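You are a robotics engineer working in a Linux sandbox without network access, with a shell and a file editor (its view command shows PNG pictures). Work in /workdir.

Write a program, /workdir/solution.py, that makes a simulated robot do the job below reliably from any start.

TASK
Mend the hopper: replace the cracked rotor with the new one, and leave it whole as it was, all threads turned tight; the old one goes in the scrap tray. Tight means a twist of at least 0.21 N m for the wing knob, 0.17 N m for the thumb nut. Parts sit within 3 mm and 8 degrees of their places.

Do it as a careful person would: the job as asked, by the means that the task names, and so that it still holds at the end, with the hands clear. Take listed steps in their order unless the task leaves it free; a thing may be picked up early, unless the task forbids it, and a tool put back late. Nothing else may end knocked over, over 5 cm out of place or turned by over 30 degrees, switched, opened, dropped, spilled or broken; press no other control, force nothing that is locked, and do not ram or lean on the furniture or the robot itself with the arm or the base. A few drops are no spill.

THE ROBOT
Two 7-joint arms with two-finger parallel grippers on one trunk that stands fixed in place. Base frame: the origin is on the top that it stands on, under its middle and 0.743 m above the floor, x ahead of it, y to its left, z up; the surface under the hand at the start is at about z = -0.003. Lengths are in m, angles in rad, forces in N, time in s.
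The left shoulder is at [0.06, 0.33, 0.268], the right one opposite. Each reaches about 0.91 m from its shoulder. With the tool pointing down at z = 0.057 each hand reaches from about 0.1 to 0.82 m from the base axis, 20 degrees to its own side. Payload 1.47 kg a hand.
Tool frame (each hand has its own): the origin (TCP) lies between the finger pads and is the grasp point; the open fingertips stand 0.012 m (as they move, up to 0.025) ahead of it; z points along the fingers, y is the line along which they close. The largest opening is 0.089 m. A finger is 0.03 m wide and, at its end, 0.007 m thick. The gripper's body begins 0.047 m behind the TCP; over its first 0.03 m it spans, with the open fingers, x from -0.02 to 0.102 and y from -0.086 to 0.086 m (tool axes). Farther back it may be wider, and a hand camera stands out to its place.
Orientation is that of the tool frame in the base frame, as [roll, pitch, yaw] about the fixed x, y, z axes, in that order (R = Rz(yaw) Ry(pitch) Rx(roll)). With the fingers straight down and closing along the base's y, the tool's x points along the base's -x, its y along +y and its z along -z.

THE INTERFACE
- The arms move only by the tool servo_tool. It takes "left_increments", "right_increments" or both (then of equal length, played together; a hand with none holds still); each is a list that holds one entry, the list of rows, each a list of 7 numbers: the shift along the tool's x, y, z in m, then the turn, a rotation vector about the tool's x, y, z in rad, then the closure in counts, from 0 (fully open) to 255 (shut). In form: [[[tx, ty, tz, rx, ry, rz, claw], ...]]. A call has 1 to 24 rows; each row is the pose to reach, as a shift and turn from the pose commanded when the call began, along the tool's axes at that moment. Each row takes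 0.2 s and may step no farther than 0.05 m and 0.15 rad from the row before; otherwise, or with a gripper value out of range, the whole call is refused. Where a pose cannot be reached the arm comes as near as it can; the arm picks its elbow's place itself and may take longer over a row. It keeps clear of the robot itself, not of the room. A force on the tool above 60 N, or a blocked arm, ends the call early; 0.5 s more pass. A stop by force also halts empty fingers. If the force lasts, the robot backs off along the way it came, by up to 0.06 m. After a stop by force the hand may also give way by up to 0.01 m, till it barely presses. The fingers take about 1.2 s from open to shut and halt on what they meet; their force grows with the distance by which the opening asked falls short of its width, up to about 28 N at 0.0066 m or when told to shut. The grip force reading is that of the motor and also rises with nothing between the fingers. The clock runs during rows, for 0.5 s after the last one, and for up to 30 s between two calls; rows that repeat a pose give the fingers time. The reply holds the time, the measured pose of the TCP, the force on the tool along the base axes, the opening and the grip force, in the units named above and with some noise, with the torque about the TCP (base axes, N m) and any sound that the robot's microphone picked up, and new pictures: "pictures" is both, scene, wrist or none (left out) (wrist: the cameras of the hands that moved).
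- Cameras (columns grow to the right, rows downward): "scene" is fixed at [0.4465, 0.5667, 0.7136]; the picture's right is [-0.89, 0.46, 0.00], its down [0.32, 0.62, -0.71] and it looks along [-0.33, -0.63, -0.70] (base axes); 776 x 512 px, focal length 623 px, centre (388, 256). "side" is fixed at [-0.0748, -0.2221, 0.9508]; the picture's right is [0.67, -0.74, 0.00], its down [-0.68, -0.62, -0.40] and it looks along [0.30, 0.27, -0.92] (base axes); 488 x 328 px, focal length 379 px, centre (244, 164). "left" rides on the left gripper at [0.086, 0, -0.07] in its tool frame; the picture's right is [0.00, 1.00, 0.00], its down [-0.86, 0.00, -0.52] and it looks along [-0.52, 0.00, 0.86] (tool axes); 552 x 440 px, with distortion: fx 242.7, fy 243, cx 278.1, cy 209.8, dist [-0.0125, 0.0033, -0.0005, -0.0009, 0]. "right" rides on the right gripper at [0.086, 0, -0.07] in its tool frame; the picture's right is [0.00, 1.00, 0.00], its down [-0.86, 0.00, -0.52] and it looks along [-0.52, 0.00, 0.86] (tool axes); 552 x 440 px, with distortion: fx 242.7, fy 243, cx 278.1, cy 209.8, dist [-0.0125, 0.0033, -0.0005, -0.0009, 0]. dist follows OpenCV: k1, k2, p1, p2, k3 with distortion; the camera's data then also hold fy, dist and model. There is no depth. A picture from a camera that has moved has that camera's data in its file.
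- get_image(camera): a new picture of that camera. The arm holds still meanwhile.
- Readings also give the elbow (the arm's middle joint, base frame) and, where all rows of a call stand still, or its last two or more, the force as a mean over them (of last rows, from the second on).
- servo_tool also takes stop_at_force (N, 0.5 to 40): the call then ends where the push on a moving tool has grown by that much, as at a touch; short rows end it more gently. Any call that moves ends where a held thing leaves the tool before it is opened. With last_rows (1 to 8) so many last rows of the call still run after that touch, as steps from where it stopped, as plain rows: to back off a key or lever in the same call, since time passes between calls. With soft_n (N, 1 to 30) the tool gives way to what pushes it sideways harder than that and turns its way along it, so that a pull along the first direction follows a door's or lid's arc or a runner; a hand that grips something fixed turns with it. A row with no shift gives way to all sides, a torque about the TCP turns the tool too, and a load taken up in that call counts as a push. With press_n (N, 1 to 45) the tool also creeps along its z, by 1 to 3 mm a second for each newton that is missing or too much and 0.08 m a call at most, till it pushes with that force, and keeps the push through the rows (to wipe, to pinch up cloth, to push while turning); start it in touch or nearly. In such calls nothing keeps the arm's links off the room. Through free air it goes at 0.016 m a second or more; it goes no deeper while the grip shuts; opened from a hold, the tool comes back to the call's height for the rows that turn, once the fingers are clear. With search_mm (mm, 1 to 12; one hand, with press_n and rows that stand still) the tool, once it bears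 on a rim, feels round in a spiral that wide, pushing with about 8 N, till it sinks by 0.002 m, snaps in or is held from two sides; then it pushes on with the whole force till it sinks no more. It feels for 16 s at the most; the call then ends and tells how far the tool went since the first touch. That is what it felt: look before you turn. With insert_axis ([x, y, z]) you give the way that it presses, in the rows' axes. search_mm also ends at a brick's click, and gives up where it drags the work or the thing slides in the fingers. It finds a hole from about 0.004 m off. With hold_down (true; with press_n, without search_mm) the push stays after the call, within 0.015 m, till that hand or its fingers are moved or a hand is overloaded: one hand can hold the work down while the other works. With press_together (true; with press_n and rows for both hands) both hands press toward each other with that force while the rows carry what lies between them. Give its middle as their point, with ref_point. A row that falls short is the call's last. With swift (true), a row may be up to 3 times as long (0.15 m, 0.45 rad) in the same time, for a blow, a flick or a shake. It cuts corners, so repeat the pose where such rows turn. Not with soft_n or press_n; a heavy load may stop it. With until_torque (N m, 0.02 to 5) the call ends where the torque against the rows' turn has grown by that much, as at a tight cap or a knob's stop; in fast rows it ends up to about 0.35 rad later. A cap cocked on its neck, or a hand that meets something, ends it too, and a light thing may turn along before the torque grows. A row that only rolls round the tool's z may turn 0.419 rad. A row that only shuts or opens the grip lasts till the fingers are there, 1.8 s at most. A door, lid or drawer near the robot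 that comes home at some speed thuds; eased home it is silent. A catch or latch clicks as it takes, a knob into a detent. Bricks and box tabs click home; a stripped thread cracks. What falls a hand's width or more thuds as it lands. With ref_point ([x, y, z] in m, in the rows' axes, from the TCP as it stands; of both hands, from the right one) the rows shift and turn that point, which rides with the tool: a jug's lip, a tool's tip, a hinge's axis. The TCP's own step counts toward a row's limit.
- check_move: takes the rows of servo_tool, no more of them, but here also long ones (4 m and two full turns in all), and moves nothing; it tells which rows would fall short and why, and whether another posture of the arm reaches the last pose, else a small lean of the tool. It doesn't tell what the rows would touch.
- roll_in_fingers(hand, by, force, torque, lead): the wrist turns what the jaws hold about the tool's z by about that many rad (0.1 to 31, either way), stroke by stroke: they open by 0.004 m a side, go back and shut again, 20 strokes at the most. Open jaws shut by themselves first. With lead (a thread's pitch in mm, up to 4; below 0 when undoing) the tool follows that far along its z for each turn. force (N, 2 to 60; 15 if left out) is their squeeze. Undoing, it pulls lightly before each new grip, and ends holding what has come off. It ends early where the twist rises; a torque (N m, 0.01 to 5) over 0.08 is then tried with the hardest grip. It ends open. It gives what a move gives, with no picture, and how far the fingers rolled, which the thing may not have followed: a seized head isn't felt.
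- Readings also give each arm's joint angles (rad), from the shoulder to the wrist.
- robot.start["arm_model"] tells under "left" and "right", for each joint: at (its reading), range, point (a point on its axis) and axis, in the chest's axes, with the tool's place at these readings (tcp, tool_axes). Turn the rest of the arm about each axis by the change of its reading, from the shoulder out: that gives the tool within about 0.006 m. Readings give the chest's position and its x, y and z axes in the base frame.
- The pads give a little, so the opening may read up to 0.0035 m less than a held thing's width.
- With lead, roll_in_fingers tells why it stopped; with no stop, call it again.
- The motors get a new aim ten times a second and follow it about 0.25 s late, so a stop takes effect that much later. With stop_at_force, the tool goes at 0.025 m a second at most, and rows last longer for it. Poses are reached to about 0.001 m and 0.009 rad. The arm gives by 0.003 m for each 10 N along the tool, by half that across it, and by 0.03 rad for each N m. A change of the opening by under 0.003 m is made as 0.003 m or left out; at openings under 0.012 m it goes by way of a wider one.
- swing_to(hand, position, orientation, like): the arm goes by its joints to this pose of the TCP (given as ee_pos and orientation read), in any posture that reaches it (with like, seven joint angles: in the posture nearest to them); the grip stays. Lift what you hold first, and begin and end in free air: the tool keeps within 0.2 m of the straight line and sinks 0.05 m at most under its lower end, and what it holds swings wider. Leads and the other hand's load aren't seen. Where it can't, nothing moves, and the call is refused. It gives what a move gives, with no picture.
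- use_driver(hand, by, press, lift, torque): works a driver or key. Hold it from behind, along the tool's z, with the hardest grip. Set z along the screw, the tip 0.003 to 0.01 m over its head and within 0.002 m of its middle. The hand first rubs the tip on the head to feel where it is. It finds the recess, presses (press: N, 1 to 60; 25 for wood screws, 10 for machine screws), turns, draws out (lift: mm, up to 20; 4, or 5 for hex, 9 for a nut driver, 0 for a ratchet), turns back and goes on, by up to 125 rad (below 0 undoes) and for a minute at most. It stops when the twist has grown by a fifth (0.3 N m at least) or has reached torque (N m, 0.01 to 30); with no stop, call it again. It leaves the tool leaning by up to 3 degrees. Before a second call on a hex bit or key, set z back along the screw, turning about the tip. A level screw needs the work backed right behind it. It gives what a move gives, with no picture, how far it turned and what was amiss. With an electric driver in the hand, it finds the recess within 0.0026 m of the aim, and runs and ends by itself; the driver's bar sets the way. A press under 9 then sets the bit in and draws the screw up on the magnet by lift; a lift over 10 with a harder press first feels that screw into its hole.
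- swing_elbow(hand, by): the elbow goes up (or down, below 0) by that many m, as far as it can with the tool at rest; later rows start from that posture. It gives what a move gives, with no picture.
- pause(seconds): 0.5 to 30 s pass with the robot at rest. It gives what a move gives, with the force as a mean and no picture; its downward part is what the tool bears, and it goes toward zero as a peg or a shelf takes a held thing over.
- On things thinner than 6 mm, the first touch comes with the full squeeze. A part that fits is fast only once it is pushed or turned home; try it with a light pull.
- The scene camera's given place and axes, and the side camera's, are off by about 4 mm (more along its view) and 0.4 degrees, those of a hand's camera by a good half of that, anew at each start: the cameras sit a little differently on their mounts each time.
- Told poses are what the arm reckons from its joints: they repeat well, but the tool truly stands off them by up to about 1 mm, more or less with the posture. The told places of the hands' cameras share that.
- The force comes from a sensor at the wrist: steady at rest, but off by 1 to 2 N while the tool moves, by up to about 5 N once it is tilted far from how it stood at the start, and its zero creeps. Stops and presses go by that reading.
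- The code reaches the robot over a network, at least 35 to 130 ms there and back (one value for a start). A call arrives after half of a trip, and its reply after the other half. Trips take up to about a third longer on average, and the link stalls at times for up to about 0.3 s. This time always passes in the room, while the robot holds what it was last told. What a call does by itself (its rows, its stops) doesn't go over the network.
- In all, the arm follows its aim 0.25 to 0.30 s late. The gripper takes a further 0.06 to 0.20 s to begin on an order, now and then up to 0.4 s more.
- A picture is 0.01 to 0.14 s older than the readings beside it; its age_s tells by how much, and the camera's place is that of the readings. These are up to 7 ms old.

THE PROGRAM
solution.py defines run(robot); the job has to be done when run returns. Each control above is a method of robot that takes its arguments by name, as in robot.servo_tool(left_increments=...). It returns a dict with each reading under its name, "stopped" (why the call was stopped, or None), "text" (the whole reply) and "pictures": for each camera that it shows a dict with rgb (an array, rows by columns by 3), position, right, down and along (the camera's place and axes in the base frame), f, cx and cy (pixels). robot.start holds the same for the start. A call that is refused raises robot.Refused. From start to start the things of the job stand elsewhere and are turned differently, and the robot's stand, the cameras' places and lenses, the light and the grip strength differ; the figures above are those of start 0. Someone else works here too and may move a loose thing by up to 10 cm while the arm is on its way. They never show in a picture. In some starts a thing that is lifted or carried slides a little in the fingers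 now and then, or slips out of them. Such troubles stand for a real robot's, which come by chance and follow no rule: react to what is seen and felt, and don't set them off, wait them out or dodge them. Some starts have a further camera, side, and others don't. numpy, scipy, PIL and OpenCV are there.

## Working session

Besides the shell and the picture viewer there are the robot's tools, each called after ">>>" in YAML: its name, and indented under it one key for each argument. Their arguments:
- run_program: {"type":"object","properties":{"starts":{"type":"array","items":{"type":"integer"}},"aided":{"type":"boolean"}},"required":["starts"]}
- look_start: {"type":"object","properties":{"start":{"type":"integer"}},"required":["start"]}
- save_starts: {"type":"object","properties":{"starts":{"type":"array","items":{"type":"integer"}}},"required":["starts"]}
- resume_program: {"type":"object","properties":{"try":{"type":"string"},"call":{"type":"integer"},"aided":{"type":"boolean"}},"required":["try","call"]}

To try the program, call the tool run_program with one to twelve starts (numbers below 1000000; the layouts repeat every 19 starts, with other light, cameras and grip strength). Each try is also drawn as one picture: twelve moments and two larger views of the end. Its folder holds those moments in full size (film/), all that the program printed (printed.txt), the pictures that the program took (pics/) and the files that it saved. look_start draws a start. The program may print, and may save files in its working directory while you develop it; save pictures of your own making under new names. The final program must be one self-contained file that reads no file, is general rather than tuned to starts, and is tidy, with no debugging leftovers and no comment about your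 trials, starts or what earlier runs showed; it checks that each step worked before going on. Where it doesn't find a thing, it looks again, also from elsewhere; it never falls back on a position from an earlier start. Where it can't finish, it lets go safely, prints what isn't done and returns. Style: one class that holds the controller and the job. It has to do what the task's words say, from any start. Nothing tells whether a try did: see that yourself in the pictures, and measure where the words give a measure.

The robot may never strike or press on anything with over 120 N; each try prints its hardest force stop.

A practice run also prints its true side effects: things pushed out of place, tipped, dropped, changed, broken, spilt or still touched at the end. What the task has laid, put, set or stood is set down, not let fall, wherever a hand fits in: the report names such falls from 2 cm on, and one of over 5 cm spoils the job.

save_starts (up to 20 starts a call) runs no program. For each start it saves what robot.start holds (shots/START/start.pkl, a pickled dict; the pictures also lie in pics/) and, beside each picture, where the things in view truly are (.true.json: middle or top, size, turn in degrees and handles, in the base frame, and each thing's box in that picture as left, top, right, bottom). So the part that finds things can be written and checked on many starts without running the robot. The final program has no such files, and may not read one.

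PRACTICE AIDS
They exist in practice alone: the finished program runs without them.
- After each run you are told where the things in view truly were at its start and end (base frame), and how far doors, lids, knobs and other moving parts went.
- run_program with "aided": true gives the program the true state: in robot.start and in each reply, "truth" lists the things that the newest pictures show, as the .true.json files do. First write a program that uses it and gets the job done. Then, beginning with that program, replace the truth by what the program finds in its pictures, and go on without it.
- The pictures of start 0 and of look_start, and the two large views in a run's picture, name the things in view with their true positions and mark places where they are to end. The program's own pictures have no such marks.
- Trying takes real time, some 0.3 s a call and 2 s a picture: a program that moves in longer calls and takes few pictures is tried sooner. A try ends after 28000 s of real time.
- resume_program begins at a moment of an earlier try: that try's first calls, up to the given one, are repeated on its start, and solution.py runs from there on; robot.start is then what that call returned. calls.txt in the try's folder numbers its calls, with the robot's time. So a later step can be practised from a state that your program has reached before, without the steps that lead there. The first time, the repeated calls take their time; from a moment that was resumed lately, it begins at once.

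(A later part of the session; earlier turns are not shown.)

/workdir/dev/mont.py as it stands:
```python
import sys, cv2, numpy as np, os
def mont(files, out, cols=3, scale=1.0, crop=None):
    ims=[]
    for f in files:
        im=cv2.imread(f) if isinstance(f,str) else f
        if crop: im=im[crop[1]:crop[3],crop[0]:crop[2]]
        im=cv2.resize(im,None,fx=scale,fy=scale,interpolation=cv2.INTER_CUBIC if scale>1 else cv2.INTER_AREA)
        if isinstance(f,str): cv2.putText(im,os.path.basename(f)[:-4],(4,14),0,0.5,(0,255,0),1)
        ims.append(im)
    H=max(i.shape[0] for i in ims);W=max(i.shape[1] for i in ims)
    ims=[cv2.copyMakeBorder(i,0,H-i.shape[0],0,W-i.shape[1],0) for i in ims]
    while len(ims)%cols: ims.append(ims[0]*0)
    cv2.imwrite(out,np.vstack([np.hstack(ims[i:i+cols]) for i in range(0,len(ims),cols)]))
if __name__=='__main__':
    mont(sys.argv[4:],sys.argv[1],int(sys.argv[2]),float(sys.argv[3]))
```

```bash
cd /workdir; sed -n 726,1124p dev/core.py
```

```text
    # ---- Moving ----

    def read(self, name):
        return self.reply[f"{self.hand}_{name}"]

    def tool(self):
        turn = Rotation.from_euler("xyz", self.read("orientation")).as_rotvec()
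        return frame(self.read("ee_pos"), turn)

    def note(self, reply):
        """Take in new readings and keep track of what the hand holds."""
        self.reply = reply
        part = self.held
        if part:
            part.pose = self.tool() @ inv(self.grip)
            if self.read("finger_gap") < 0.4 * part.width * self.scale:
                part.pose = raised(part.pose, min(0, self.table + 0.055 - part.pose[2, 3]))
                self.lose(part, f"the {part.name} slipped out of the fingers")

    def play(self, poses, gaps=None, **options):
        """Run through poses given in the tool's frame; tell whether the call ended early."""
        arm = self.arms[self.hand]
        gaps = np.atleast_1d(arm.gap if gaps is None else gaps)
        arm.gap = gaps[-1]
        options[f"{self.hand}_increments"] = [rows_for(poses, gaps)]
        self.note(self.robot.servo_tool(**options))
        return bool(self.reply["stopped"])

    def set_gap(self, gap):
        self.play([frame()], gaps=gap)

    def move(self, goal, step=0.04, **options):
        """Go straight to a pose; tell whether the tool was stopped on the way."""
        for _ in range(4):
            way = inv(self.tool()) @ goal
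            count = 1 + int(max(norm(way[:3, 3]) / step, norm(turn_of(way)) / 0.14))
            shares = np.arange(1, min(count, 24) + 1) / count
            if self.play(between(frame(), way, shares), **options):
                return True
            if count <= 24:
                break
        if norm((self.tool() - goal)[:3, 3]) > max(0.008, step):
            self.out_of_reach.append((self.hand, goal))
            raise RuntimeError("the arm fell short")
        return False

    def settle(self, goal):
        for _ in range(4):
            way = inv(self.tool()) @ goal
            if norm(way[:2, 3]) < 0.0005 and abs(way[2, 3]) < 0.0012 and norm(turn_of(way)) < 0.012:
                break
            self.move(self.tool() @ frame(0.7 * way[:3, 3], 0.7 * turn_of(way)), step=0.003)

    def travel(self, goal):
        """Go over to a pose; if the robot finds no way there, go upright and wide of its mast."""
        try:
            if goal[2, 3] >= PARK[1] or not self.glide(goal):
                self.swing(goal)
        except self.robot.Refused:
            self.out_of_reach.append((self.hand, goal))
            start, end = (at_least(pose, self.table + 0.25) for pose in (self.tool(), goal))
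            first, last = (downward((max(0.23, pose[0, 3]), *pose[1:3, 3]), heading_of(pose))
                           for pose in (start, end))
            self.move(start)
            self.move(first, step=0.02)
            self.swing(last)
            self.move(end, step=0.02)
            self.move(goal, step=0.02)
            self.out_of_reach.pop()

    def glide(self, goal):
        """Go straight over to a near pose, as low as is clear; tell whether there is such a way."""
        start = self.tool()
        ends = [self.posture(self.hand, pose) for pose in (start, goal)]
        if any(angles is None for angles in ends) or angle_between(start, goal) > 2.8:
            return False
        lagging, tucked = abs(ends[0][2] - self.read("joint angles")[2]), ends[0][2] + ends[1][2]
        if lagging > 0.7 or apart(start, goal) > (0.04 if tucked else 0.3):
            return False  # the elbow keeps to its planned place only in a swing
        wanted = np.minimum(*(self.gaps(self.hand, angles) for angles in ends)).clip(max=0.022)
        for height in max(start[2, 3], goal[2, 3]) + np.arange(0, 0.2, 0.015):
            first, last = (at_least(pose, height) for pose in (start, goal))
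            poses = between(first, last, np.linspace(0, 1, 16))
            path = [self.posture(self.hand, pose) for pose in poses]
            if any(angles is None for angles in path) or abs(np.diff(path, axis=0)).max() > 0.4:
                return False
            if all((self.gaps(self.hand, angles) > wanted - 0.002).all() for angles in path):
                if not self.in_reach([first, last, goal]):
                    return False
                for pose in (first, last, goal):
                    if norm(pose - self.tool()) > 0.01 and self.move(pose, step=0.02):
                        raise RuntimeError("the arm was stopped on its way")
                return True
        return False

    def swing(self, goal):
        """Swing over to a pose, no higher than it takes to pass clear of everything."""
        start, first, best = self.tool(), self.read("joint angles"), None
        for height in self.table + np.arange(0.15, 0.5, 0.025):
            risen, end = at_least(start, height), at_least(goal, height)
            angles, last = self.posture(self.hand, risen), self.posture(self.hand, end)
            if angles is not None:
                start, first = risen, angles
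            if last is None:
                continue
            path = np.linspace(first, last, 20)
            clearance = min(0.025, *(self.gaps(self.hand, angles).min() for angles in path))
            if best is None or clearance > best.clearance + 0.001:
                best = Record(clearance=clearance, start=start, end=end, like=last)
            if clearance >= 0.025:
                break
        if best is None:
            raise RuntimeError("the place is out of reach")
        if best.start[2, 3] > self.tool()[2, 3] + 0.003:
            self.move(best.start, step=0.03)
        self.note(self.robot.swing_to(
            hand=self.hand, position=best.end[:3, 3].tolist(), like=best.like.tolist(),
            orientation=Rotation.from_matrix(goal[:3, :3]).as_euler("xyz").tolist()))
        if self.reply["stopped"]:
            raise RuntimeError("the arm was stopped on its way")
        if best.end[2, 3] > goal[2, 3] + 0.003:
            self.move(goal, step=0.02)

    def park(self):
        self.travel(downward((PARK[0], self.arms[self.hand].points[0, 1], PARK[1]), np.pi))

    def use(self, hand):
        if hand != self.hand:
            self.park()
            self.hand = hand
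        if not self.arms[hand].calibrated:
            self.calibrate(self.look_round(self.round_hopper()))

    def in_reach(self, poses):
        """Ask the robot whether the tool gets through these poses."""
        rows = rows_for([inv(self.tool()) @ pose for pose in poses], self.read("finger_gap"))
        reply = self.robot.check_move(**{f"{self.hand}_increments": [rows]})
        return "fall short" not in reply["text"]

    def require_reach(self, goal, sweep=(0, 0)):
        if not self.in_reach([goal @ spin(angle) for angle in np.linspace(*sweep, 6)]):
            self.out_of_reach.append((self.hand, goal))
            raise RuntimeError("the arm does not get there this way")

    # ---- Planning ----

    def read_arm(self, hand):
        model = self.reply["arm_model"][hand]
        chest, tool = frame(self.reply["chest position"]), frame(model["tcp"])
        chest[:3, :3] = np.transpose(self.reply["chest axes"])
        tool[:3, :3] = np.transpose(model["tool_axes"])
        return Record(at=np.array(model["at"]), limits=np.array(model["range"]), tool=chest @ tool,
                      points=apply(chest, np.array(model["point"])),
                      axes=np.array(model["axis"]) @ chest[:3, :3].T,
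                      gap=FULL_GAP, weights=[], mount=frame(), white=None, calibrated=False)

    def links(self, hand, angles):
        """The tool's pose and the joints' places and axes at these joint angles."""
        arm, motion, points, axes = self.arms[hand], frame(), [], []
        for point, axis, angle in zip(arm.points, arm.axes, angles - arm.at):
            points.append(apply(motion, point))
            axes.append(motion[:3, :3] @ axis)
            motion = motion @ frame(point, angle * axis) @ frame(-point)
        return motion @ arm.tool, np.array(points), np.array(axes)

    def posture(self, hand, goal):
        """Joint angles that reach a pose with the elbow up, or None.

        The right elbow is tucked away from the wall, and a waiting left one from the right arm.
        """
        arm, free = self.arms[hand], [0, 1, 3, 4, 5, 6]
        x, y = goal[:2, 3] - arm.points[0, :2]
        bearing, tucked = np.arctan2(y, x), hand == "right" or goal[2, 3] > PARK[1] - 0.03
        tuck = tucked * np.interp(np.hypot(x, y), (0.3, 0.45), (TUCK, 0))
        angles = np.array([bearing - tuck, 0, tuck, 2.2, 0, 1, bearing - heading_of(goal) + np.pi])
        angles[::2] *= np.sign(arm.axes[0, 2])
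        for _ in range(30):
            tool, points, axes = self.links(hand, angles)
            error = np.r_[goal[:3, 3] - tool[:3, 3], 0.3 * turn_of(goal @ inv(tool))]
            if norm(error) < 1e-4:
                angles[6] = (angles[6] + np.pi) % (2 * np.pi) - np.pi
                slack = np.minimum(angles - arm.limits[:, 0], arm.limits[:, 1] - angles)
                return angles if slack.min() > 0.03 else None
            jacobian = np.r_[np.cross(axes, tool[:3, 3] - points).T, 0.3 * axes.T][:, free]
            change = jacobian.T @ np.linalg.solve(jacobian @ jacobian.T + 1e-4 * np.eye(6), error)
            angles[free] += change * min(1, 0.5 / abs(change).max())
        return None

    def solids(self, things):
        """The things' solids in the base frame; those of a tilted thing are drawn round it."""
        rows = [np.empty((0, 9))]
        for thing in things:
            if thing.pose is not None:
                solids = self.scale * thing.solids
                cos, sin = abs(thing.pose[2, 2]), norm(thing.pose[2, :2])
                middles = apply(thing.pose, np.c_[solids[:, :2], solids[:, 3:5].mean(axis=1)])
                half, wide = (solids[:, 4] - solids[:, 3]) / 2, solids[:, 2] + solids[:, 7]
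                up, out = half * cos + wide * sin, half * sin
                rows.append(np.c_[middles[:, :2], solids[:, 2] + out, middles[:, 2] - up,
                                  middles[:, 2] + up, solids[:, 5] - out, solids[:, 6:8],
                                  np.full(len(solids), heading_of(thing.pose))])
        return np.vstack(rows)

    def stand(self):
        """The robot's mast, and then the arms' pedestals, as solids."""
        mast = [solid(0.065, -1, 0.075), solid(0.04, -1, 0.12, at=(0.055, 0)), solid(0.03, -1, 2)]
        return np.array(mast + [solid(radius, -1, top, at=arm.points[0, :2])
                                for arm in self.arms.values()
                                for radius, top in ((0.06, 0.34), (0.085, 0.012))])

    @staticmethod
    def on_map(grid, points):
        cells = (points[:, :2] - MAP_CORNER).T / MAP_STEP
        return ndimage.map_coordinates(grid, cells, order=1, mode="nearest")

    def gaps(self, hand, angles, opening=None, skip=()):
        """The distances from each piece of the arm, and of its load, to each obstacle.

        With an opening given, the hand is at work and its fingertips may skim what lies under them.
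        """
        tool, points, axes = self.links(hand, angles)
        forearm = np.r_[np.linspace(points[3], points[5], 4), points[6:]]
        forearm[0] -= 0.095 * axes[3]  # the elbow bulges to one side
        balls = hand_balls(opening or self.read("finger_gap"))
        balls = np.r_[np.c_[apply(tool, balls[:, :3]), balls[:, 3]], np.c_[forearm, [0.045] * 5]]
        tips, fingers, forearm = slice(12), slice(18), slice(len(balls) - 5, len(balls))
        if self.held and not opening:
            load = apply(tool @ inv(self.grip), self.scale * self.held.outline[::2, [0, 1, 4]])
            balls = np.r_[balls, np.c_[load, np.full(len(load), 0.005)]]
        x, y = self.arms[hand].points[0, :2] * (1, -1)
        other_arm = [solid(0.13, PARK[1] - 0.03, 2, at=(PARK[0], y)),
                     solid(0.07, 0.3, 2, at=(x, y)),
                     *(solid(0.06, 0.1, 2, at=(x + 0.04 * n, y + 0.075 * n)) for n in (1, -1))]
        room = [solid(9, -1, self.table), solid(0, -1, 2, at=(0, WALL - 1), core=(9, 1))]
        solids = np.r_[self.stand(), other_arm, room, self.solids(self.all_but(self.held, *skip))]
        out, over = beside(balls[:, None], solids), balls[:, 2:3] - solids[:, 4]
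        under = solids[:, 3] - balls[:, 2:3]
        gaps = np.max([out - solids[:, 2], solids[:, 5] - out, over, under], axis=0)
        gaps[forearm, 3:7] = 1  # the robot itself keeps its arms off the pedestals
        if opening:
            gaps[tips][over[tips] > 0.0032] = 1
        if self.room is not None:
            heights = balls[:, 2] - self.table
            low = np.maximum(self.on_map(self.room, balls), heights - 0.015)
            slope = 0 if any(thing.astray for thing in self.things) else SLOPE  # walls don't lean
            tall = self.on_map(self.tall_room, balls[:, :2] - np.outer(heights, (slope, 0)))
            low[balls[:, 3] < 0.019] = 1
            tall[fingers] += 0.025 * bool(opening)
            gaps = np.c_[gaps, low, np.maximum(tall, heights - TALLEST)]
        return gaps - balls[:, 3:]

    def span(self, hand, part, way, tool):
        """From and to which angle, counted the way that a part is turned, its strokes go."""
        thread = part.thread
        if thread.window:
            askew = heading_of(self.base.pose) - heading_of(tool)
            askew = way * ((askew + np.pi / 2) % np.pi - np.pi / 2)
            return np.clip(thread.span, -thread.window - askew, thread.window - askew)
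        x, y = tool[:2, 3] - self.arms[hand].points[0, :2]
        wound = way * ((np.arctan2(y, x) - heading_of(tool)) % (2 * np.pi) - np.pi)
        return thread.span - np.clip(wound + thread.span[1] + thread.spare - EASY_ROLL, 0, 2.1)

    def sweep(self, hand, part, way, tool):
        """Between which angles the tool turns to do up (way 1) or undo (way -1) a part."""
        if not (way and part.thread):
            return 0, 0
        return way * (self.span(hand, part, way, tool) + (0, part.thread.spare if way > 0 else 0))

    def rate(self, hand, tool, part=None, way=0, opening=0.045):
        """How well a pose suits for work, mostly by its clearance; with a way, on the hopper."""
        arm, angles = self.arms[hand], self.posture(hand, tool)
        if angles is None:
            return -1
        sweep = self.sweep(hand, part, way, tool)
        rolls = np.linspace(*sweep, 1 + int(np.ceil(np.ptp(sweep) / 0.42)))
        rolls = angles[6] + rolls * np.sign(arm.axes[6] @ arm.tool[:3, 2])
        if abs(rolls).max() > arm.limits[6, 1] - 0.02:
            return -1
        skip = [part, *self.hopper()] if way else [part]
        clear = min(self.gaps(hand, np.r_[angles[:6], roll], opening, skip).min() for roll in rolls)
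        score = min(AMPLE, clear, 5 * clear - 0.012)
        blinded = self.bowl.seated and apart(tool @ frame(EYE), self.base.pose) < 0.05
        stretch = max(0, norm(tool[:2, 3] - arm.points[0, :2]) - 0.62)
        turning = abs(angles[6] - self.reply[f"{hand}_joint angles"][6])
        cramp = max(0, np.ptp(part.thread.span) - np.ptp(sweep)) if any(sweep) else 0
        wound = max(0, abs(rolls).max() - EASY_ROLL)
        failures = max(self.failures(hand, tool @ spin(angle)) for angle in (0, sweep[0]))
        return (score - 0.018 * (hand != "left") - 0.008 * blinded - 0.3 * stretch
                - 0.0005 * turning - 0.03 * cramp - 0.008 * wound - 0.04 * np.sqrt(failures))

    def grip_frame(self, part, grip, turn=0, lean=0):
        """The tool in the part's frame; it leans about the middle of where the pads touch."""
        offset, heading = grip
        tips = part.tip_height - (0 if part.seated else 1.5)
        pads = (0, offset * self.scale, tips * self.scale + 0.006 + 0.008 * abs(lean))
        return backed(spin(turn) @ downward(pads, heading) @ leaning(lean), TIP - 0.006)

    def choose_grasp(self, part, way=-1, prospects=None):
        """The best hand and grip. Prospects tell how well each of them suits the part's seat."""
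        way = way if part.seated else 0
        turns = min(part.loose_turns, part.seat_turns, key=len) if way else part.loose_turns
        leans = [0, 0.25, -0.25, 0.45, -0.45, 0.65, -0.65]
        if way or prospects:
            leans = leans[:3 if part is self.new else 1]
        best = None
        for lean in leans:
            if best and best.score > 0.02 - 0.02 * abs(lean):
                break
            for hand, (number, grip), turn in product(HANDS, enumerate(part.grips), turns):
                grip = self.grip_frame(part, grip, turn, lean)
                score = self.rate(hand, part.pose @ grip, part, way) - 0.02 * abs(lean)
                if prospects:
                    score = min(score, prospects[hand, number]) + 0.01 * score
                if best is None or score > best.score + 0.0002:
                    best = Record(score=score, hand=hand, grip=grip,
                                  opening=part.width * self.scale + 0.018,
                                  sweep=self.sweep(hand, part, way, part.pose @ grip))
        return best

    def choose_pinch(self, part):
        """The best way to take a small part, however it lies, with a corner of the pads."""
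        lines = ring(1, min(2 * part.symmetry, 24), [])[:, :2] @ part.pose[:3, :2].T
        lines = [*lines[abs(lines[:, 2]) < abs(lines[:, 2]).min() + 0.1]]
        lines += [side * part.pose[:3, 2] for side in (1, -1) if abs(part.pose[2, 2]) < 0.2]
        cloud, plans = self.cloud(part, part.pose), []
        foot = (*self.middle(part)[:2], max(cloud[:, 2].min(), self.table) + 0.001)
        for hand, line, lean in product(HANDS, lines, (0, -0.15, -0.35, 0.3, 0.6, 0.9, LEANS[1])):
            side = np.copysign(1, lean)
            tool = (downward(foot, np.arctan2(-line[0], line[1]))
                    @ frame((0.0064 * lean - 0.005 * side, 0, 0), (0, lean, 0))
                    @ frame((side * PAD, 0, -TIP)))
            across = apply(inv(tool), cloud)[:, 1]
            tool = tool @ frame((0, (across.min() + across.max()) / 2, 0))
            plan = Record(score=1, hand=hand, grip=inv(part.pose) @ tool,
                          opening=np.ptp(across) + 0.011, sweep=(0, 0))
            for distance in (0, 0.015, 0.035, 0.07):
                if plan.score > -0.05:
                    score = self.rate(hand, backed(tool, distance), part, opening=plan.opening)
                    plan.score = min(plan.score, score, 0.004 + 0.1 * score)
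            plan.score += 0.1 * plan.opening - 0.005 * self.rest(part, plan.grip)[0]
            plans.append(plan)
        return max(plans, key=lambda plan: plan.score)

    def rest(self, part, grip):
        """How far a part held like this falls short of standing on the table, and its pose then."""
        balls, options = hand_balls(0.03), []
        tools = [leaning(np.pi + lean) for lean in np.linspace(*LEANS, 38)]
        upright = [frame()] if -grip[2, 2] > np.cos(LEANS[1] + 0.01) else []
        for pose in upright + [tool @ inv(grip) for tool in tools]:
            tool, foot = pose @ grip, self.cloud(part, pose)[:, 2].min()
            drop = max(0, foot - (apply(tool, balls[:, :3])[:, 2] - balls[:, 3]).min())
            flaw = tilt_of(pose) + 60 * drop + 0.1 * (1 + tool[2, 2])
            options.append((flaw, frame((*-pose[:2, 3], drop - foot)) @ pose))
        return min(options, key=lambda option: option[0])

    def failures(self, hand, tool):
        """How often the hand has failed to get to such a pose."""
        return sum(hand == other and apart(pose, tool) < 0.03
                   and angle_between(pose, tool) < 0.18 for other, pose in self.out_of_reach)

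    def best_turn(self, pose, turns, grip, *work):
        """Of the ways to turn a gripped part about the plumb line, the best one for the arm."""
        poses = [swivelled(pose, turn) for turn in turns]
        scores = [self.rate(self.hand, pose @ grip, *work) for pose in poses]
        return max(scores), poses[np.argmax(np.array(scores) > max(scores) - 0.0002)]

    def room_at(self, points):
        """The level distances from points to whatever stands on the table."""
        solids = np.r_[self.stand(), self.solids(self.all_but(self.held))]
        known = (beside(points[:, None], solids) - solids[:, 2]).min(axis=1)
        return np.minimum(known, self.on_map(self.room, points))

    def free_spot(self, part, grip, hands):
        """A pose for a gripped part on bare table, near by and in easy reach of these hands."""
        spots = np.mgrid[0.2:0.56:0.02, -0.34:0.62:0.02].reshape(2, -1).T
        wanted, leeway = (0.09, 0.1) if part.astray and part.lumps else (0.04, 0.2)
        lack = np.maximum(wanted + self.radius(part) - self.room_at(spots), 0)
        cost = norm(spots - part.pose[:2, 3], axis=1) + 10 * lack
        for hand in hands:
            reach = norm(spots - self.arms[hand].points[0, :2], axis=1)
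            cost += 10 * np.maximum(abs(reach - 0.46) - leeway, 0)
        ways = np.linspace(part.pose[:2, 3], spots, 20)
        for vessel in (self.bowl, self.tray):  # what slips out over them is hard to get back
            cost += 0.4 * (norm(ways - vessel.pose[:2, 3], axis=2).min(axis=0) < 0.085)
        for _, failed in self.out_of_reach:
            cost += 0.4 * (norm(spots - failed[:2, 3], axis=1) < 0.08)
        options, (_, rest) = [], self.rest(part, grip)
        while len(options) < 300 and not any(score > 0.025 for score, _, _ in options):
            spot = spots[cost.argmin()]
            for turn in angles_round(12):
                pose = frame((*spot, self.table), (0, 0, turn)) @ rest
                room = self.room_at(apply(pose, self.scale * part.outline[:, [0, 1, 4]])).min()
                score = min(2 * room - 0.02, *(self.rate(hand, pose @ grip) for hand in hands))
                options.append((score, cost.min(), pose))
            cost[norm(spots - spot, axis=1) < 0.045] = np.inf
        return max(options, key=lambda option: option[0] - 0.03 * option[1])[2]

    # ---- Looking over the table ----
```

```bash
cd /workdir; cat dev/t45.py; cat dev/off.py; cat dev/e24.py; cat dev/build.sh; grep -n "fit the thumb nut" runs/044_start151/log.txt | head
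```

```text
from off import *
m, v = load('044_start151', 53); k = m.nuts[0]; m.held, m.grip = k, inv(k.pose) @ v.tool
m.reply = {'right_finger_gap': 0.026}
goal = downward((0.194, 0.195, 0.135), np.radians(-76)); start = raised(v.tool, 0.03)
np.set_printoptions(linewidth=200, suppress=True)
for h in m.table + np.arange(0.15, 0.5, 0.05):
    a, b = (m.posture('right', at_least(p, h)) for p in (start, goal))
    if a is None or b is None: print(h, None); continue
    G = np.array([m.gaps('right', q) for q in np.linspace(a, b, 20)]); g = G.min(axis=(0, 1))
    print(round(h, 3), {int(i): (round(g[i] * 1000), *map(int, np.unravel_index(G[:, :, i].argmin(), G.shape[:2]))) for i in np.where(g < 0.03)[0]}, len(g))
print([t.astray for t in m.things])
"""offline helpers"""
import sys; sys.path.insert(0,'/workdir/dev')
import pickle, glob, time
from core import *
from common import truth, start
from mont import mont
class FakeRobot:
    class Refused(Exception): pass
    def __init__(s, st): s.start = start(st)
def old_view(m, p):
    h = p['cam']; cam = frame(p['position']); cam[:3,:3] = np.transpose([p['right'], p['down'], p['along']]); r = p['prev']
    return Record(rgb=p['rgb'], camera=cam, focal=(p['f'], p['fy']), centre=(p['cx'], p['cy']), lens=p['dist'], arm=m.arms[h],
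                  tool=frame(r[h+'_ee_pos'], Rotation.from_euler('xyz', r[h+'_orientation']).as_rotvec()), gap=r[h+'_finger_gap'])
def yaw(T): return np.degrees(np.arctan2(T[1,0], T[0,0]))
def draw(m, things, v, k=2, crop=None, text=''):
    im = cv2.resize((255 * (v.rgb[:, :, ::-1] / 255.) ** 0.7).astype(np.uint8), None, fx=k, fy=k, interpolation=cv2.INTER_CUBIC)
    for t in things:
        if t.pose is None: continue
        M = m.match([t], v, 2); uv = M.edges - M.miss[:, None] * M.across
        for p, w, s, o in zip(uv, M.weights, M.seen, M.miss):
            if s: cv2.circle(im, tuple(((p + .5) * k - .5).round().astype(int)), 1, (0, 255, 0) if w > 0 and abs(o) < .9 else (0, 0, 255), -1)
    if crop: im = im[int(crop[1]*k):int(crop[3]*k), int(crop[0]*k):int(crop[2]*k)].copy()
    cv2.putText(im, text, (3, 14), 0, 0.5, (0, 255, 255), 1)
    return im
def load(run, n):
    """(mender, view) as they were when picture n of a run was taken"""
    st, d = pickle.load(open(f'/workdir/runs/{run}/v/{n}.pkl', 'rb'))
    m = HopperMender.__new__(HopperMender); m.__dict__.update(st); d['rgb'] = cv2.imdecode(d['rgb'], 1); v = Record(**d)
    if v.arm.white is None: v.arm.white = 2 * np.median(v.rgb[:220].reshape(-1, 3), axis=0).astype(np.float32)
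    return m, m.develop(v)
def upgrade(m):
    """give an old state the present models"""
    new = {t.name: t for t in (make_base(), make_bowl(), make_knob(), make_nut(1), make_rotor('cracked rotor'), make_rotor('new rotor'))}
    for t in m.things:
        n = new.get(t.name) or make_tray(*abs(t.outline[:, :2]).max(0), t.outline[0, 5])
        for k, x in n.__dict__.items():
            if k not in t.__dict__ or k in ('outline', 'solids', 'lumps', 'width', 'tip_height', 'grips'): setattr(t, k, x)
    return m
_load = load
def load(run, n):
    m, v = _load(run, n); return upgrade(m), v
def showmap(m, text=''):
    im = np.dstack([(m.room > 0) * 200, (m.tall_room > 0) * 200, m.bare * 200]).astype(np.uint8)[::-1, ::-1].copy()
    for t in m.things:
        c = (np.array(MAP_CELLS) - (t.pose[:2, 3] - MAP_CORNER) / MAP_STEP)[::-1]; cv2.circle(im, tuple(c.astype(int)), int(m.radius(t) / MAP_STEP), (0, 0, 255))
    im = cv2.resize(im, None, fx=1.8, fy=1.8); cv2.putText(im, text, (3, 14), 0, 0.5, (0, 255, 255), 1); return im
def run(robot):
    m = Dev(Spy(robot)); out = open('probe.txt', 'w')
    for hand in HANDS:
        m.hand = hand; m.move(at_least(m.tool(), 0.42))
    m.park(); m.hand = 'left'; m.park()
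    parks = {'left': [(0, .22, .55, 0), (0, .22, .72, 0), (0, .22, .72, .3), (0, .13, .72, .2), (0, .13, .65, 0), (0.6, .25, .7, .4), (1.2, .45, .55, 0)],
             'right': [(0, .22, .55, .22), (0, .22, .72, .22), (0, .13, .72, .15), (0, .3, .75, .22)]}
    for idle, work, s in (('left', 'right', 1), ('right', 'left', -1)):
        for b, r, z, tuck in parks[idle]:
            m.hand = idle; arm = m.arms[idle]; old = arm.tuck; arm.tuck = tuck
            try: m.swing(downward((0.06 + r * np.cos(b), s * 0.33 + r * np.sin(b), z), np.pi + b))
            except Exception as e: out.write(f'{idle} {b, r, z, tuck} failed {e}\n'); continue
            finally: arm.tuck = old
            out.write(f'{idle} {b, r, z, tuck} q {m.read("joint angles")} elbow {m.read("elbow")}\n'); m.hand = work
            for head in (np.pi - s * 1.2, np.pi + s * 0.3, -s * 1.5, s * 0.2):
                m.swing(downward((0.3, 0.0, 0.33), head)); line = ''
                for x, y in ((0.16, 0.18), (0.17, 0.21), (0.21, 0.19), (0.22, 0.28)):
                    poses = [downward((0.3, 0, 0.07), head)] + [downward((x, s * y, z), head) for z in (0.07, 0.1, 0.13, 0.16, 0.19, 0.22, 0.25, 0.28)]
                    t = robot.check_move(**{work + '_increments': [rows_for([inv(m.tool()) @ p for p in poses], 0.03)]})['text']
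                    line += ' ' + (t.split('short: row ')[1][0] + ('a' if 'other arm' in t else '?') if 'fall short' in t else 'ok')
                out.write(f'   {np.degrees(head):5.0f}{line} |')
            out.write('\n'); out.flush()
        m.hand = work; m.park(); m.hand = idle; m.park()
#!/bin/bash
cd /workdir; cat dev/core.py dev/debug.py $@ > solution.py; python -m py_compile solution.py; python -m pyflakes dev/core.py 2>/dev/null
457:== fit the thumb nut (call 505)
466:PRINT Trying to fit the thumb nut: the arm does not get there this way
478:PRINT Trying to fit the thumb nut: the arm does not get there this way
490:PRINT Trying to fit the thumb nut: the arm does not get there this way
537:PRINT Trying to fit the thumb nut: the arm was stopped on its way
557:PRINT Trying to fit the thumb nut: it found no way there; nothing moved
577:PRINT Trying to fit the thumb nut: the thumb nut slipped out of the fingers
637:PRINT Trying to fit the thumb nut: the arm was stopped on its way
695:PRINT Trying to fit the thumb nut: the arm was stopped on its way
707:PRINT Not done: fit the thumb nut; fit the thumb nut; see that the cracked rotor is still in the tray.
```

```bash
cd /workdir; sed -n 440,707p runs/044_start151/log.txt | cut -c1-190 | grep -v "^ *fit\|^ *locate" | head -150
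```

```text
 v42 locate bowl err [-0.9,-1.3,-0.9] 0.4d tilt 0/0 moved 0.5 q[0.87]
  #489 1005s settle l [194.8,508.7,82.2] y-147 F[0.5,0.1,0.2] Tz-0.01 g23.5/0.1 q-0.1/-0.3  
  #490 1005s settle l [194.1,508.0,82.1] y-147 F[0.5,-0.2,0.4] Tz-0.01 g23.5/0.1 q-0.1/-0.3  
  #491 1007s set_gap l [194.2,508.0,82.1] y-148 F[0.8,-0.3,0.0] Tz-0.05 g6.1/27.5 q-0.1/-0.3  
  #492 1009s take l [194.2,507.0,124.5] y-148 F[0.3,-0.4,-2.1] Tz-0.01 g6.1/27.7 q-0.1/-0.3  
  #493 1012s swing l [194.9,507.1,424.1] y-148 F[1.2,0.3,-2.1] Tz-0.02 g6.1/27.3 q-0.1/-0.3  
  #494 1015s swing l [114.9,102.1,424.5] y81 F[0.1,0.0,-2.0] Tz-0.01 g6.1/27.3 q0.0/-0.4  
  #495 1018s swing l [114.9,101.9,190.8] y81 F[0.2,0.0,-2.0] Tz-0.01 g6.1/27.1 q0.0/-0.4  
 v43 held bowl err [0.1,1.1,-1.4] -0.2d tilt 0/0 slid [-1.6, -0.3, 0.8] q0.68/0.9/56
 v43 locate hopper err [-0.5,0.9,-0.8] -0.3d tilt 0/0 moved 0.1 q[0.93]
  #499 1022s insert l [114.6,102.3,171.0] y81 F[0.5,0.3,-1.5] Tz-0.01 g6.1/27.4 q0.0/-0.4  
  #500 1023s insert l [114.4,102.2,155.1] y80 F[0.1,-0.2,-1.5] Tz0.0 g6.1/27.8 q0.1/-0.4  
  #501 1026s lower_to l [113.8,102.1,137.2] y80 F[0.5,-0.4,-1.7] Tz0.02 g6.1/27.7 q0.1/-0.4 SR 11: force 
 lower -0.1
  #502 1027s set_gap l [113.8,102.1,137.2] y80 F[0.3,-0.4,0.0] Tz-0.01 g23.9/0.0 q0.1/-0.4  
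  #503 1028s release l [113.5,101.9,217.3] y80 F[0.1,-0.3,-0.2] Tz-0.01 g23.9/0.0 q0.1/-0.4  
 v44 locate bowl err [-0.5,1.2,-1.0] -0.3d tilt 0/0 moved 1.2 q[0.83, 0.93, 0.98]
== fit the thumb nut (call 505)
 plan thumb nut right score 3 head -134 lean 0
  #506 1032s swing l [279.5,330.3,550.1] y180 F[0.7,-0.1,0.0] Tz-0.01 g23.9/0.0 q-0.2/0.2  
  #507 1033s set_gap r [279.8,-329.9,550.2] y-180 F[-0.2,-0.4,-0.2] Tz-0.04 g43.7/0.1 q0.2/-0.2  
  #508 1036s swing r [197.3,282.7,198.7] y-135 F[-0.7,-0.1,-0.2] Tz-0.02 g43.7/0.1 q0.0/0.6  
  #509 1038s swing r [200.2,282.2,97.3] y-134 F[-0.3,-0.1,0.0] Tz-0.03 g43.7/0.0 q0.0/0.6  
 v45 locate thumb nut err [-0.4,0.5,-1.0] 0.5d tilt 0/0 moved 0.3 q[0.95]
  !! check right hand would fall short: row 1, 2, 3, 4, 5, 6 (row 1: the arm would meet the robot's body; short by 0.016 m and 0.0 rad; no clear posture reaches the last pose from here; it d
!! TROUBLE the arm does not get there this way
PRINT Trying to fit the thumb nut: the arm does not get there this way
  #513 1040s set_gap r [200.0,282.0,97.3] y-134 F[-0.4,-0.2,-0.1] Tz-0.04 g43.7/0.0 q0.0/0.6  
  #515 1044s withdraw r [200.1,281.7,189.8] y-134 F[-0.3,-0.5,-0.4] Tz-0.04 g43.7/0.0 q0.1/0.6  
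  #516 1045s set_gap r [200.1,281.7,189.7] y-134 F[-0.4,-0.3,-0.4] Tz-0.04 g43.7/0.1 q0.1/0.6  
  #518 1046s withdraw r [200.1,281.7,189.6] y-134 F[-0.4,-0.4,-0.3] Tz-0.04 g43.7/0.1 q0.1/0.6  
 plan thumb nut right score 2 head -120 lean 0
  #519 1047s set_gap r [200.1,281.7,189.7] y-134 F[-0.3,-0.3,-0.3] Tz-0.04 g43.7/0.0 q0.1/0.6  
  #521 1048s glide r [198.6,282.5,189.6] y-119 F[-0.5,-0.3,-0.3] Tz-0.04 g43.7/0.1 q0.1/0.3  
  #522 1049s glide r [198.2,282.4,96.6] y-119 F[-0.3,-0.2,-0.4] Tz-0.04 g43.7/0.0 q0.1/0.3  
 v46 locate thumb nut err [-0.3,0.3,-1.0] -0.4d tilt 0/0 moved 0.3 q[0.98]
  !! check right hand would fall short: row 1, 2, 3, 4, 5, 6 (row 1: the arm would meet the robot's body; short by 0.023 m and 0.0 rad; no clear posture reaches the last pose from here; it d
!! TROUBLE the arm does not get there this way
PRINT Trying to fit the thumb nut: the arm does not get there this way
  #526 1052s set_gap r [198.6,282.6,96.7] y-119 F[-0.4,-0.3,-0.3] Tz-0.04 g43.7/0.0 q0.1/0.3  
  #528 1056s withdraw r [198.7,283.3,189.6] y-119 F[-0.5,-0.4,-0.6] Tz-0.04 g43.7/0.0 q0.1/0.3  
  #529 1057s set_gap r [198.8,283.3,189.3] y-119 F[-0.4,-0.2,-0.5] Tz-0.04 g43.7/0.0 q0.1/0.3  
  #531 1058s withdraw r [198.8,283.3,189.3] y-119 F[-0.4,-0.2,-0.4] Tz-0.04 g43.7/0.1 q0.1/0.3  
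 plan thumb nut right score 2 head -104 lean 0
  #532 1058s set_gap r [198.8,283.3,189.3] y-119 F[-0.3,-0.2,-0.4] Tz-0.04 g43.7/0.1 q0.1/0.3  
  #534 1060s glide r [198.2,282.3,188.9] y-105 F[-0.5,0.0,-0.3] Tz-0.04 g43.7/0.2 q0.1/0.1  
  #535 1061s glide r [199.6,282.8,97.4] y-105 F[-0.4,-0.4,-0.4] Tz-0.04 g43.7/0.0 q0.1/0.1  
 v47 locate thumb nut err [-0.3,0.2,-1.0] -0.0d tilt 0/0 moved 0.1 q[1.0]
  !! check right hand would fall short: row 1, 2, 3, 4, 5, 6 (row 1: the arm would meet the robot's body; short by 0.022 m and 0.0 rad; no clear posture reaches the last pose from here; it d
!! TROUBLE the arm does not get there this way
PRINT Trying to fit the thumb nut: the arm does not get there this way
  #539 1063s set_gap r [199.5,282.4,96.9] y-105 F[-0.6,-0.3,-0.4] Tz-0.03 g43.7/0.1 q0.1/0.1  
  #541 1068s withdraw r [199.7,282.0,190.3] y-105 F[-0.5,-0.2,-0.5] Tz-0.04 g43.7/0.1 q0.1/0.1  
  #542 1068s set_gap r [200.2,281.8,189.4] y-105 F[-0.6,-0.3,-0.5] Tz-0.04 g43.7/0.0 q0.1/0.1  
  #544 1069s withdraw r [200.2,281.8,189.4] y-105 F[-0.5,-0.3,-0.5] Tz-0.04 g43.7/0.1 q0.1/0.1  
 plan thumb nut right score 0 head -149 lean 0
 plan thumb nut left score 13 head 46 lean 26
  #545 1071s swing r [200.0,281.6,198.7] y-105 F[-0.5,-0.3,-0.6] Tz-0.04 g43.7/0.1 q0.1/0.1  
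  #546 1074s swing r [279.6,-330.4,549.8] y180 F[-0.4,-0.1,-0.5] Tz-0.04 g43.7/0.1 q0.2/-0.2  
  #547 1075s set_gap l [279.6,330.0,549.9] y180 F[1.0,-0.3,-0.3] Tz-0.01 g44.1/0.0 q-0.2/0.2  
  #548 1079s swing l [225.5,309.6,149.2] y46 F[1.0,-0.4,-0.1] Tz-0.07 g44.1/0.1 q-0.0/-2.6  
  #549 1080s swing l [225.0,310.9,91.5] y46 F[0.5,-0.2,-0.2] Tz-0.04 g44.1/0.1 q-0.1/-2.7  
 v48 locate thumb nut err [-0.9,-0.2,-1.0] 0.0d tilt 0/0 moved 0.8 q[0.91]
  #553 1084s reach_for l [215.3,297.8,59.7] y46 F[1.0,0.0,-0.4] Tz-0.06 g44.1/0.0 q-0.0/-2.7  
  #554 1086s reach_for l [203.9,288.1,28.5] y46 F[0.5,-0.1,-0.3] Tz-0.04 g44.1/0.0 q-0.0/-2.7  
 v49 locate thumb nut err [-0.9,-0.1,-1.0] -0.2d tilt 0/0 moved 0.2 q[0.89]
  #557 1088s settle l [204.0,288.0,28.7] y46 F[0.6,-0.1,-0.6] Tz-0.04 g44.1/0.0 q-0.0/-2.7  
  #558 1089s set_gap l [204.2,288.1,28.9] y46 F[0.8,0.0,0.5] Tz-0.07 g25.2/27.8 q-0.0/-2.7  
  #559 1091s take l [213.4,298.7,60.5] y46 F[1.0,0.0,-1.0] Tz-0.05 g25.2/27.8 q-0.0/-2.7  
  #560 1095s swing l [213.0,298.3,299.0] y46 F[0.4,-0.5,-1.0] Tz-0.06 g25.2/28.2 q-0.0/-2.5  
  #561 1101s swing l [253.9,-86.4,299.1] y-135 F[0.3,-0.2,-0.4] Tz0.02 g25.2/28.0 q0.1/2.2  
  #562 1104s swing l [253.6,-85.4,78.5] y-135 F[0.2,0.0,-0.1] Tz0.01 g25.2/27.8 q0.0/2.4  
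 v50 held thumb nut err [-0.8,0.6,-0.3] 0.5d tilt 0/0 slid [-0.4, -0.5, -0.2] q0.9/0.9/1
  #565 1108s touch_down l [254.7,-85.9,41.0] y-135 F[0.1,-0.5,-0.4] Tz0.03 g25.2/27.8 q0.0/2.4  
  #566 1110s touch_down l [254.2,-85.6,29.0] y-135 F[0.4,0.2,0.8] Tz0.02 g25.2/27.7 q0.0/2.4 SR 9: force 
  #567 1111s set_gap l [254.3,-86.0,29.0] y-135 F[0.5,-0.3,-0.1] Tz0.03 g43.3/0.0 q0.0/2.4  
  #568 1112s release l [254.8,-85.9,108.5] y-135 F[0.4,-0.3,-0.2] Tz0.02 g43.3/0.1 q0.0/2.4  
 v51 locate thumb nut err [-1.2,0.8,-1.0] -0.5d tilt 0/0 moved 0.3 q[1.0]
 plan thumb nut right score 1 head -119 lean 0
  #571 1115s swing l [254.5,-85.8,224.4] y-135 F[0.2,0.1,-0.5] Tz0.0 g43.3/0.0 q0.0/2.2  
  #572 1118s swing l [279.7,330.5,550.4] y180 F[0.8,-0.1,-0.3] Tz-0.01 g43.3/0.0 q-0.2/0.2  
  #573 1119s set_gap r [279.8,-330.1,549.8] y-180 F[-0.3,-0.1,-0.3] Tz-0.04 g43.7/0.1 q0.2/-0.2  
  #574 1122s swing r [259.4,-79.9,473.7] y-119 F[-0.5,-0.6,-0.6] Tz-0.03 g43.7/0.0 q0.2/-0.3  
  #575 1126s swing r [259.5,-81.0,96.8] y-120 F[-0.3,-0.3,-0.2] Tz-0.04 g43.7/0.1 q0.3/-0.3  
 v52 locate thumb nut err [-0.2,0.6,-1.0] 0.0d tilt 0/0 moved 1.1 q[1.0]
  #579 1129s reach_for r [260.2,-80.2,61.5] y-119 F[-0.5,-0.2,-0.2] Tz-0.02 g43.7/0.1 q0.3/-0.2  
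  #580 1131s reach_for r [261.8,-80.5,26.7] y-119 F[-0.3,-0.2,-0.3] Tz-0.03 g43.7/0.1 q0.3/-0.2  
 v53 locate thumb nut err [0.0,0.6,-1.0] 0.3d tilt 0/0 moved 0.2 q[0.95]
  #583 1133s settle r [261.6,-80.5,26.7] y-119 F[-0.3,-0.3,-0.3] Tz-0.03 g43.7/0.0 q0.3/-0.2  
  #584 1134s settle r [260.6,-79.9,26.8] y-119 F[-0.5,-0.2,-0.2] Tz-0.03 g43.7/0.0 q0.3/-0.2  
  #585 1135s settle r [260.8,-81.3,27.7] y-119 F[-0.4,-0.1,-0.5] Tz-0.03 g43.7/0.0 q0.3/-0.2  
  #586 1135s settle r [261.3,-80.4,26.8] y-119 F[-0.4,-0.2,-0.4] Tz-0.02 g43.7/0.1 q0.3/-0.2  
  #587 1137s set_gap r [261.0,-80.1,26.8] y-119 F[-0.5,-0.1,-0.2] Tz-0.03 g26.0/27.7 q0.3/-0.2  
  #588 1139s take r [260.4,-79.6,58.4] y-119 F[-0.4,-0.3,-0.7] Tz-0.03 g26.0/27.7 q0.3/-0.2  
  #589 1140s swing r [260.2,-80.7,149.7] y-119 F[-0.4,0.0,-0.9] Tz-0.04 g26.0/28.0 q0.3/-0.3  
  #590 1142s swing r [209.0,166.5,158.2] y-80 F[-1.1,-0.2,0.6] Tz-0.04 g26.0/27.8 q0.1/-0.4 stopped: the force on the tool passed its limit at 85 N (the readings are from after the stop) 
!! TROUBLE the arm was stopped on its way
PRINT Trying to fit the thumb nut: the arm was stopped on its way
  #592 1144s withdraw r [210.1,165.4,189.5] y-80 F[-0.4,-0.1,-0.8] Tz-0.04 g26.0/27.9 q0.1/-0.4  
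  #594 1147s glide r [280.2,280.5,190.3] y-90 F[-0.3,-0.2,-0.3] Tz-0.03 g26.0/28.1 q0.0/-0.3  
  #595 1149s glide r [280.1,280.2,76.6] y-90 F[-0.4,0.0,-0.4] Tz-0.03 g26.0/27.8 q0.0/-0.3  
 v54 held thumb nut err [-0.1,0.3,-1.0] 0.1d tilt 0/0 slid [-0.3, -0.1, -0.0] q0.79/0.79/1
  #598 1152s touch_down r [280.7,280.4,38.6] y-90 F[-0.2,-0.2,-0.8] Tz-0.03 g26.0/27.6 q0.0/-0.3  
  #599 1154s touch_down r [280.1,280.8,26.9] y-90 F[-0.3,-0.2,0.2] Tz-0.03 g26.0/27.8 q0.0/-0.3 SR 8: force 
  #600 1155s set_gap r [280.1,280.7,26.8] y-90 F[-0.2,-0.1,-0.3] Tz-0.03 g43.7/0.0 q0.0/-0.3  
  #601 1157s release r [279.6,280.2,107.3] y-90 F[-0.3,0.0,-0.8] Tz-0.04 g43.7/0.0 q0.0/-0.3  
 v55 locate thumb nut err [-0.2,0.4,-1.0] -0.0d tilt 0/0 moved 0.4 q[0.93]
  #604 1159s set_gap r [279.7,280.5,107.3] y-90 F[-0.2,-0.2,-0.6] Tz-0.04 g43.7/0.0 q0.0/-0.3  
  #606 1163s withdraw r [279.9,280.2,189.3] y-90 F[-0.3,-0.2,-0.4] Tz-0.04 g43.7/0.3 q0.0/-0.3  
 plan thumb nut right score 0 head -90 lean 0
 plan thumb nut left score 26 head -90 lean 0
  #607 1164s swing r [280.3,280.1,244.2] y-90 F[-0.4,-0.2,-0.6] Tz-0.03 g43.7/0.0 q0.1/-0.3  !! ['right hand out of reach,approached as far as the arm can: row 2 (row 2: the arm would meet t
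  !! swing_to refused: it found no way there; nothing moved
  #609 1165s travel r [280.4,280.1,244.0] y-90 F[-0.4,-0.3,-0.4] Tz-0.04 g43.7/0.0 q0.1/-0.3  !! ['right hand out of reach,approached as far as the arm can: row 1 (row 1: the arm would meet 
  #610 1166s travel r [280.3,280.1,244.0] y-90 F[-0.5,-0.2,-0.4] Tz-0.04 g43.7/0.2 q0.1/-0.3  !! ['right hand out of reach,approached as far as the arm can: row 1 (row 1: the arm would meet 
  !! swing_to refused: it found no way there; nothing moved
!! TROUBLE it found no way there; nothing moved
PRINT Trying to fit the thumb nut: it found no way there; nothing moved
  #612 1167s set_gap r [280.3,280.1,244.0] y-90 F[-0.5,-0.3,-0.5] Tz-0.04 g43.7/0.1 q0.1/-0.3  
  #614 1168s withdraw r [280.3,280.1,244.0] y-90 F[-0.4,-0.2,-0.4] Tz-0.04 g43.7/0.1 q0.1/-0.3  
  #615 1169s set_gap r [280.3,280.1,244.0] y-90 F[-0.5,-0.3,-0.4] Tz-0.04 g43.7/0.1 q0.1/-0.3  
  #617 1170s withdraw r [280.3,280.1,244.0] y-90 F[-0.5,-0.3,-0.5] Tz-0.04 g43.7/0.2 q0.1/-0.3  
 plan thumb nut right score 0 head -90 lean 0
 plan thumb nut left score 26 head -90 lean 0
  #618 1173s swing r [279.5,-329.8,550.3] y180 F[-0.4,0.2,-0.1] Tz-0.03 g43.7/0.1 q0.2/-0.2  
  #619 1174s set_gap l [280.0,330.3,550.3] y180 F[0.7,-0.1,-0.5] Tz0.0 g43.3/0.0 q-0.2/0.2  
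  #620 1176s swing l [279.4,280.1,173.8] y-90 F[0.6,-0.3,-0.5] Tz0.0 g43.3/0.0 q0.0/1.8  
  #621 1178s swing l [280.7,280.3,97.3] y-90 F[0.4,-0.7,0.2] Tz0.0 g43.3/0.0 q0.0/1.8  
 v56 locate thumb nut err [-1.0,-0.0,-1.0] -0.1d tilt 0/0 moved 0.9 q[0.98]
  #625 1181s reach_for l [279.0,279.8,61.6] y-90 F[0.2,-0.3,-0.5] Tz0.0 g43.3/0.1 q0.0/1.8  
  #626 1183s reach_for l [278.8,280.2,27.0] y-90 F[0.5,-0.6,-0.4] Tz0.01 g43.3/0.0 q0.1/1.8  
 v57 locate thumb nut err [-1.1,-0.2,-1.0] -0.5d tilt 0/0 moved 0.2 q[0.89]
  #629 1185s settle l [278.9,280.2,27.1] y-89 F[0.5,-0.5,0.0] Tz0.01 g43.3/0.0 q0.1/1.8  
  #630 1186s set_gap l [278.8,280.2,27.1] y-89 F[0.5,-0.4,0.1] Tz0.0 g26.0/28.1 q0.1/1.8  
  #631 1188s take l [279.1,279.7,59.1] y-89 F[0.6,-0.2,-0.7] Tz0.0 g25.2/0.0 q0.1/1.8  
  #632 1191s swing l [278.6,280.2,65.1] y-89 F[0.6,-0.6,-0.2] Tz0.0 g0.0/22.6 q0.1/1.8 SR 1: the held thing left the tool 
!! TROUBLE the thumb nut slipped out of the fingers
PRINT Trying to fit the thumb nut: the thumb nut slipped out of the fingers
  #633 1192s set_gap l [278.9,280.0,65.4] y-89 F[0.7,-0.5,0.0] Tz0.0 g43.7/0.2 q0.1/1.8  
  #635 1198s withdraw l [278.6,279.9,189.2] y-89 F[0.5,-0.4,-0.1] Tz-0.01 g43.7/0.0 q0.1/1.8  
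  #636 1198s set_gap l [278.5,279.8,188.9] y-89 F[0.5,-0.4,0.0] Tz-0.01 g43.7/0.1 q0.1/1.8  
  #638 1199s withdraw l [278.5,279.8,188.9] y-89 F[0.6,-0.5,-0.1] Tz0.0 g43.7/0.0 q0.1/1.8  
 track 638
  #639 1201s set_gap l [278.6,279.8,190.0] y-89 F[0.6,-0.5,-0.3] Tz0.0 g88.4/0.1 q0.1/1.8  
  #641 1203s glide l [287.4,294.3,189.3] y-120 F[0.8,-0.5,-0.1] Tz-0.03 g88.4/0.1 q-0.3/1.1  
  #642 1204s glide l [286.4,294.2,128.2] y-120 F[0.5,-0.8,0.2] Tz-0.02 g88.4/0.0 q-0.3/1.1  
  #645 1206s set_gap l [286.5,294.2,128.6] y-120 F[0.6,-0.6,0.1] Tz-0.02 g88.4/0.1 q-0.3/1.1  
  #647 1208s glide l [269.9,294.2,128.1] y-60 F[1.0,-0.6,0.1] Tz-0.02 g88.4/0.0 q-0.0/2.0  
  #650 1210s set_gap l [270.2,294.3,128.4] y-60 F[1.0,-0.7,0.2] Tz-0.02 g88.4/0.0 q-0.0/2.0  
  #651 1213s swing l [269.2,294.8,349.8] y-60 F[0.8,-0.5,-0.1] Tz-0.02 g88.4/0.0 q-0.0/2.1  
```

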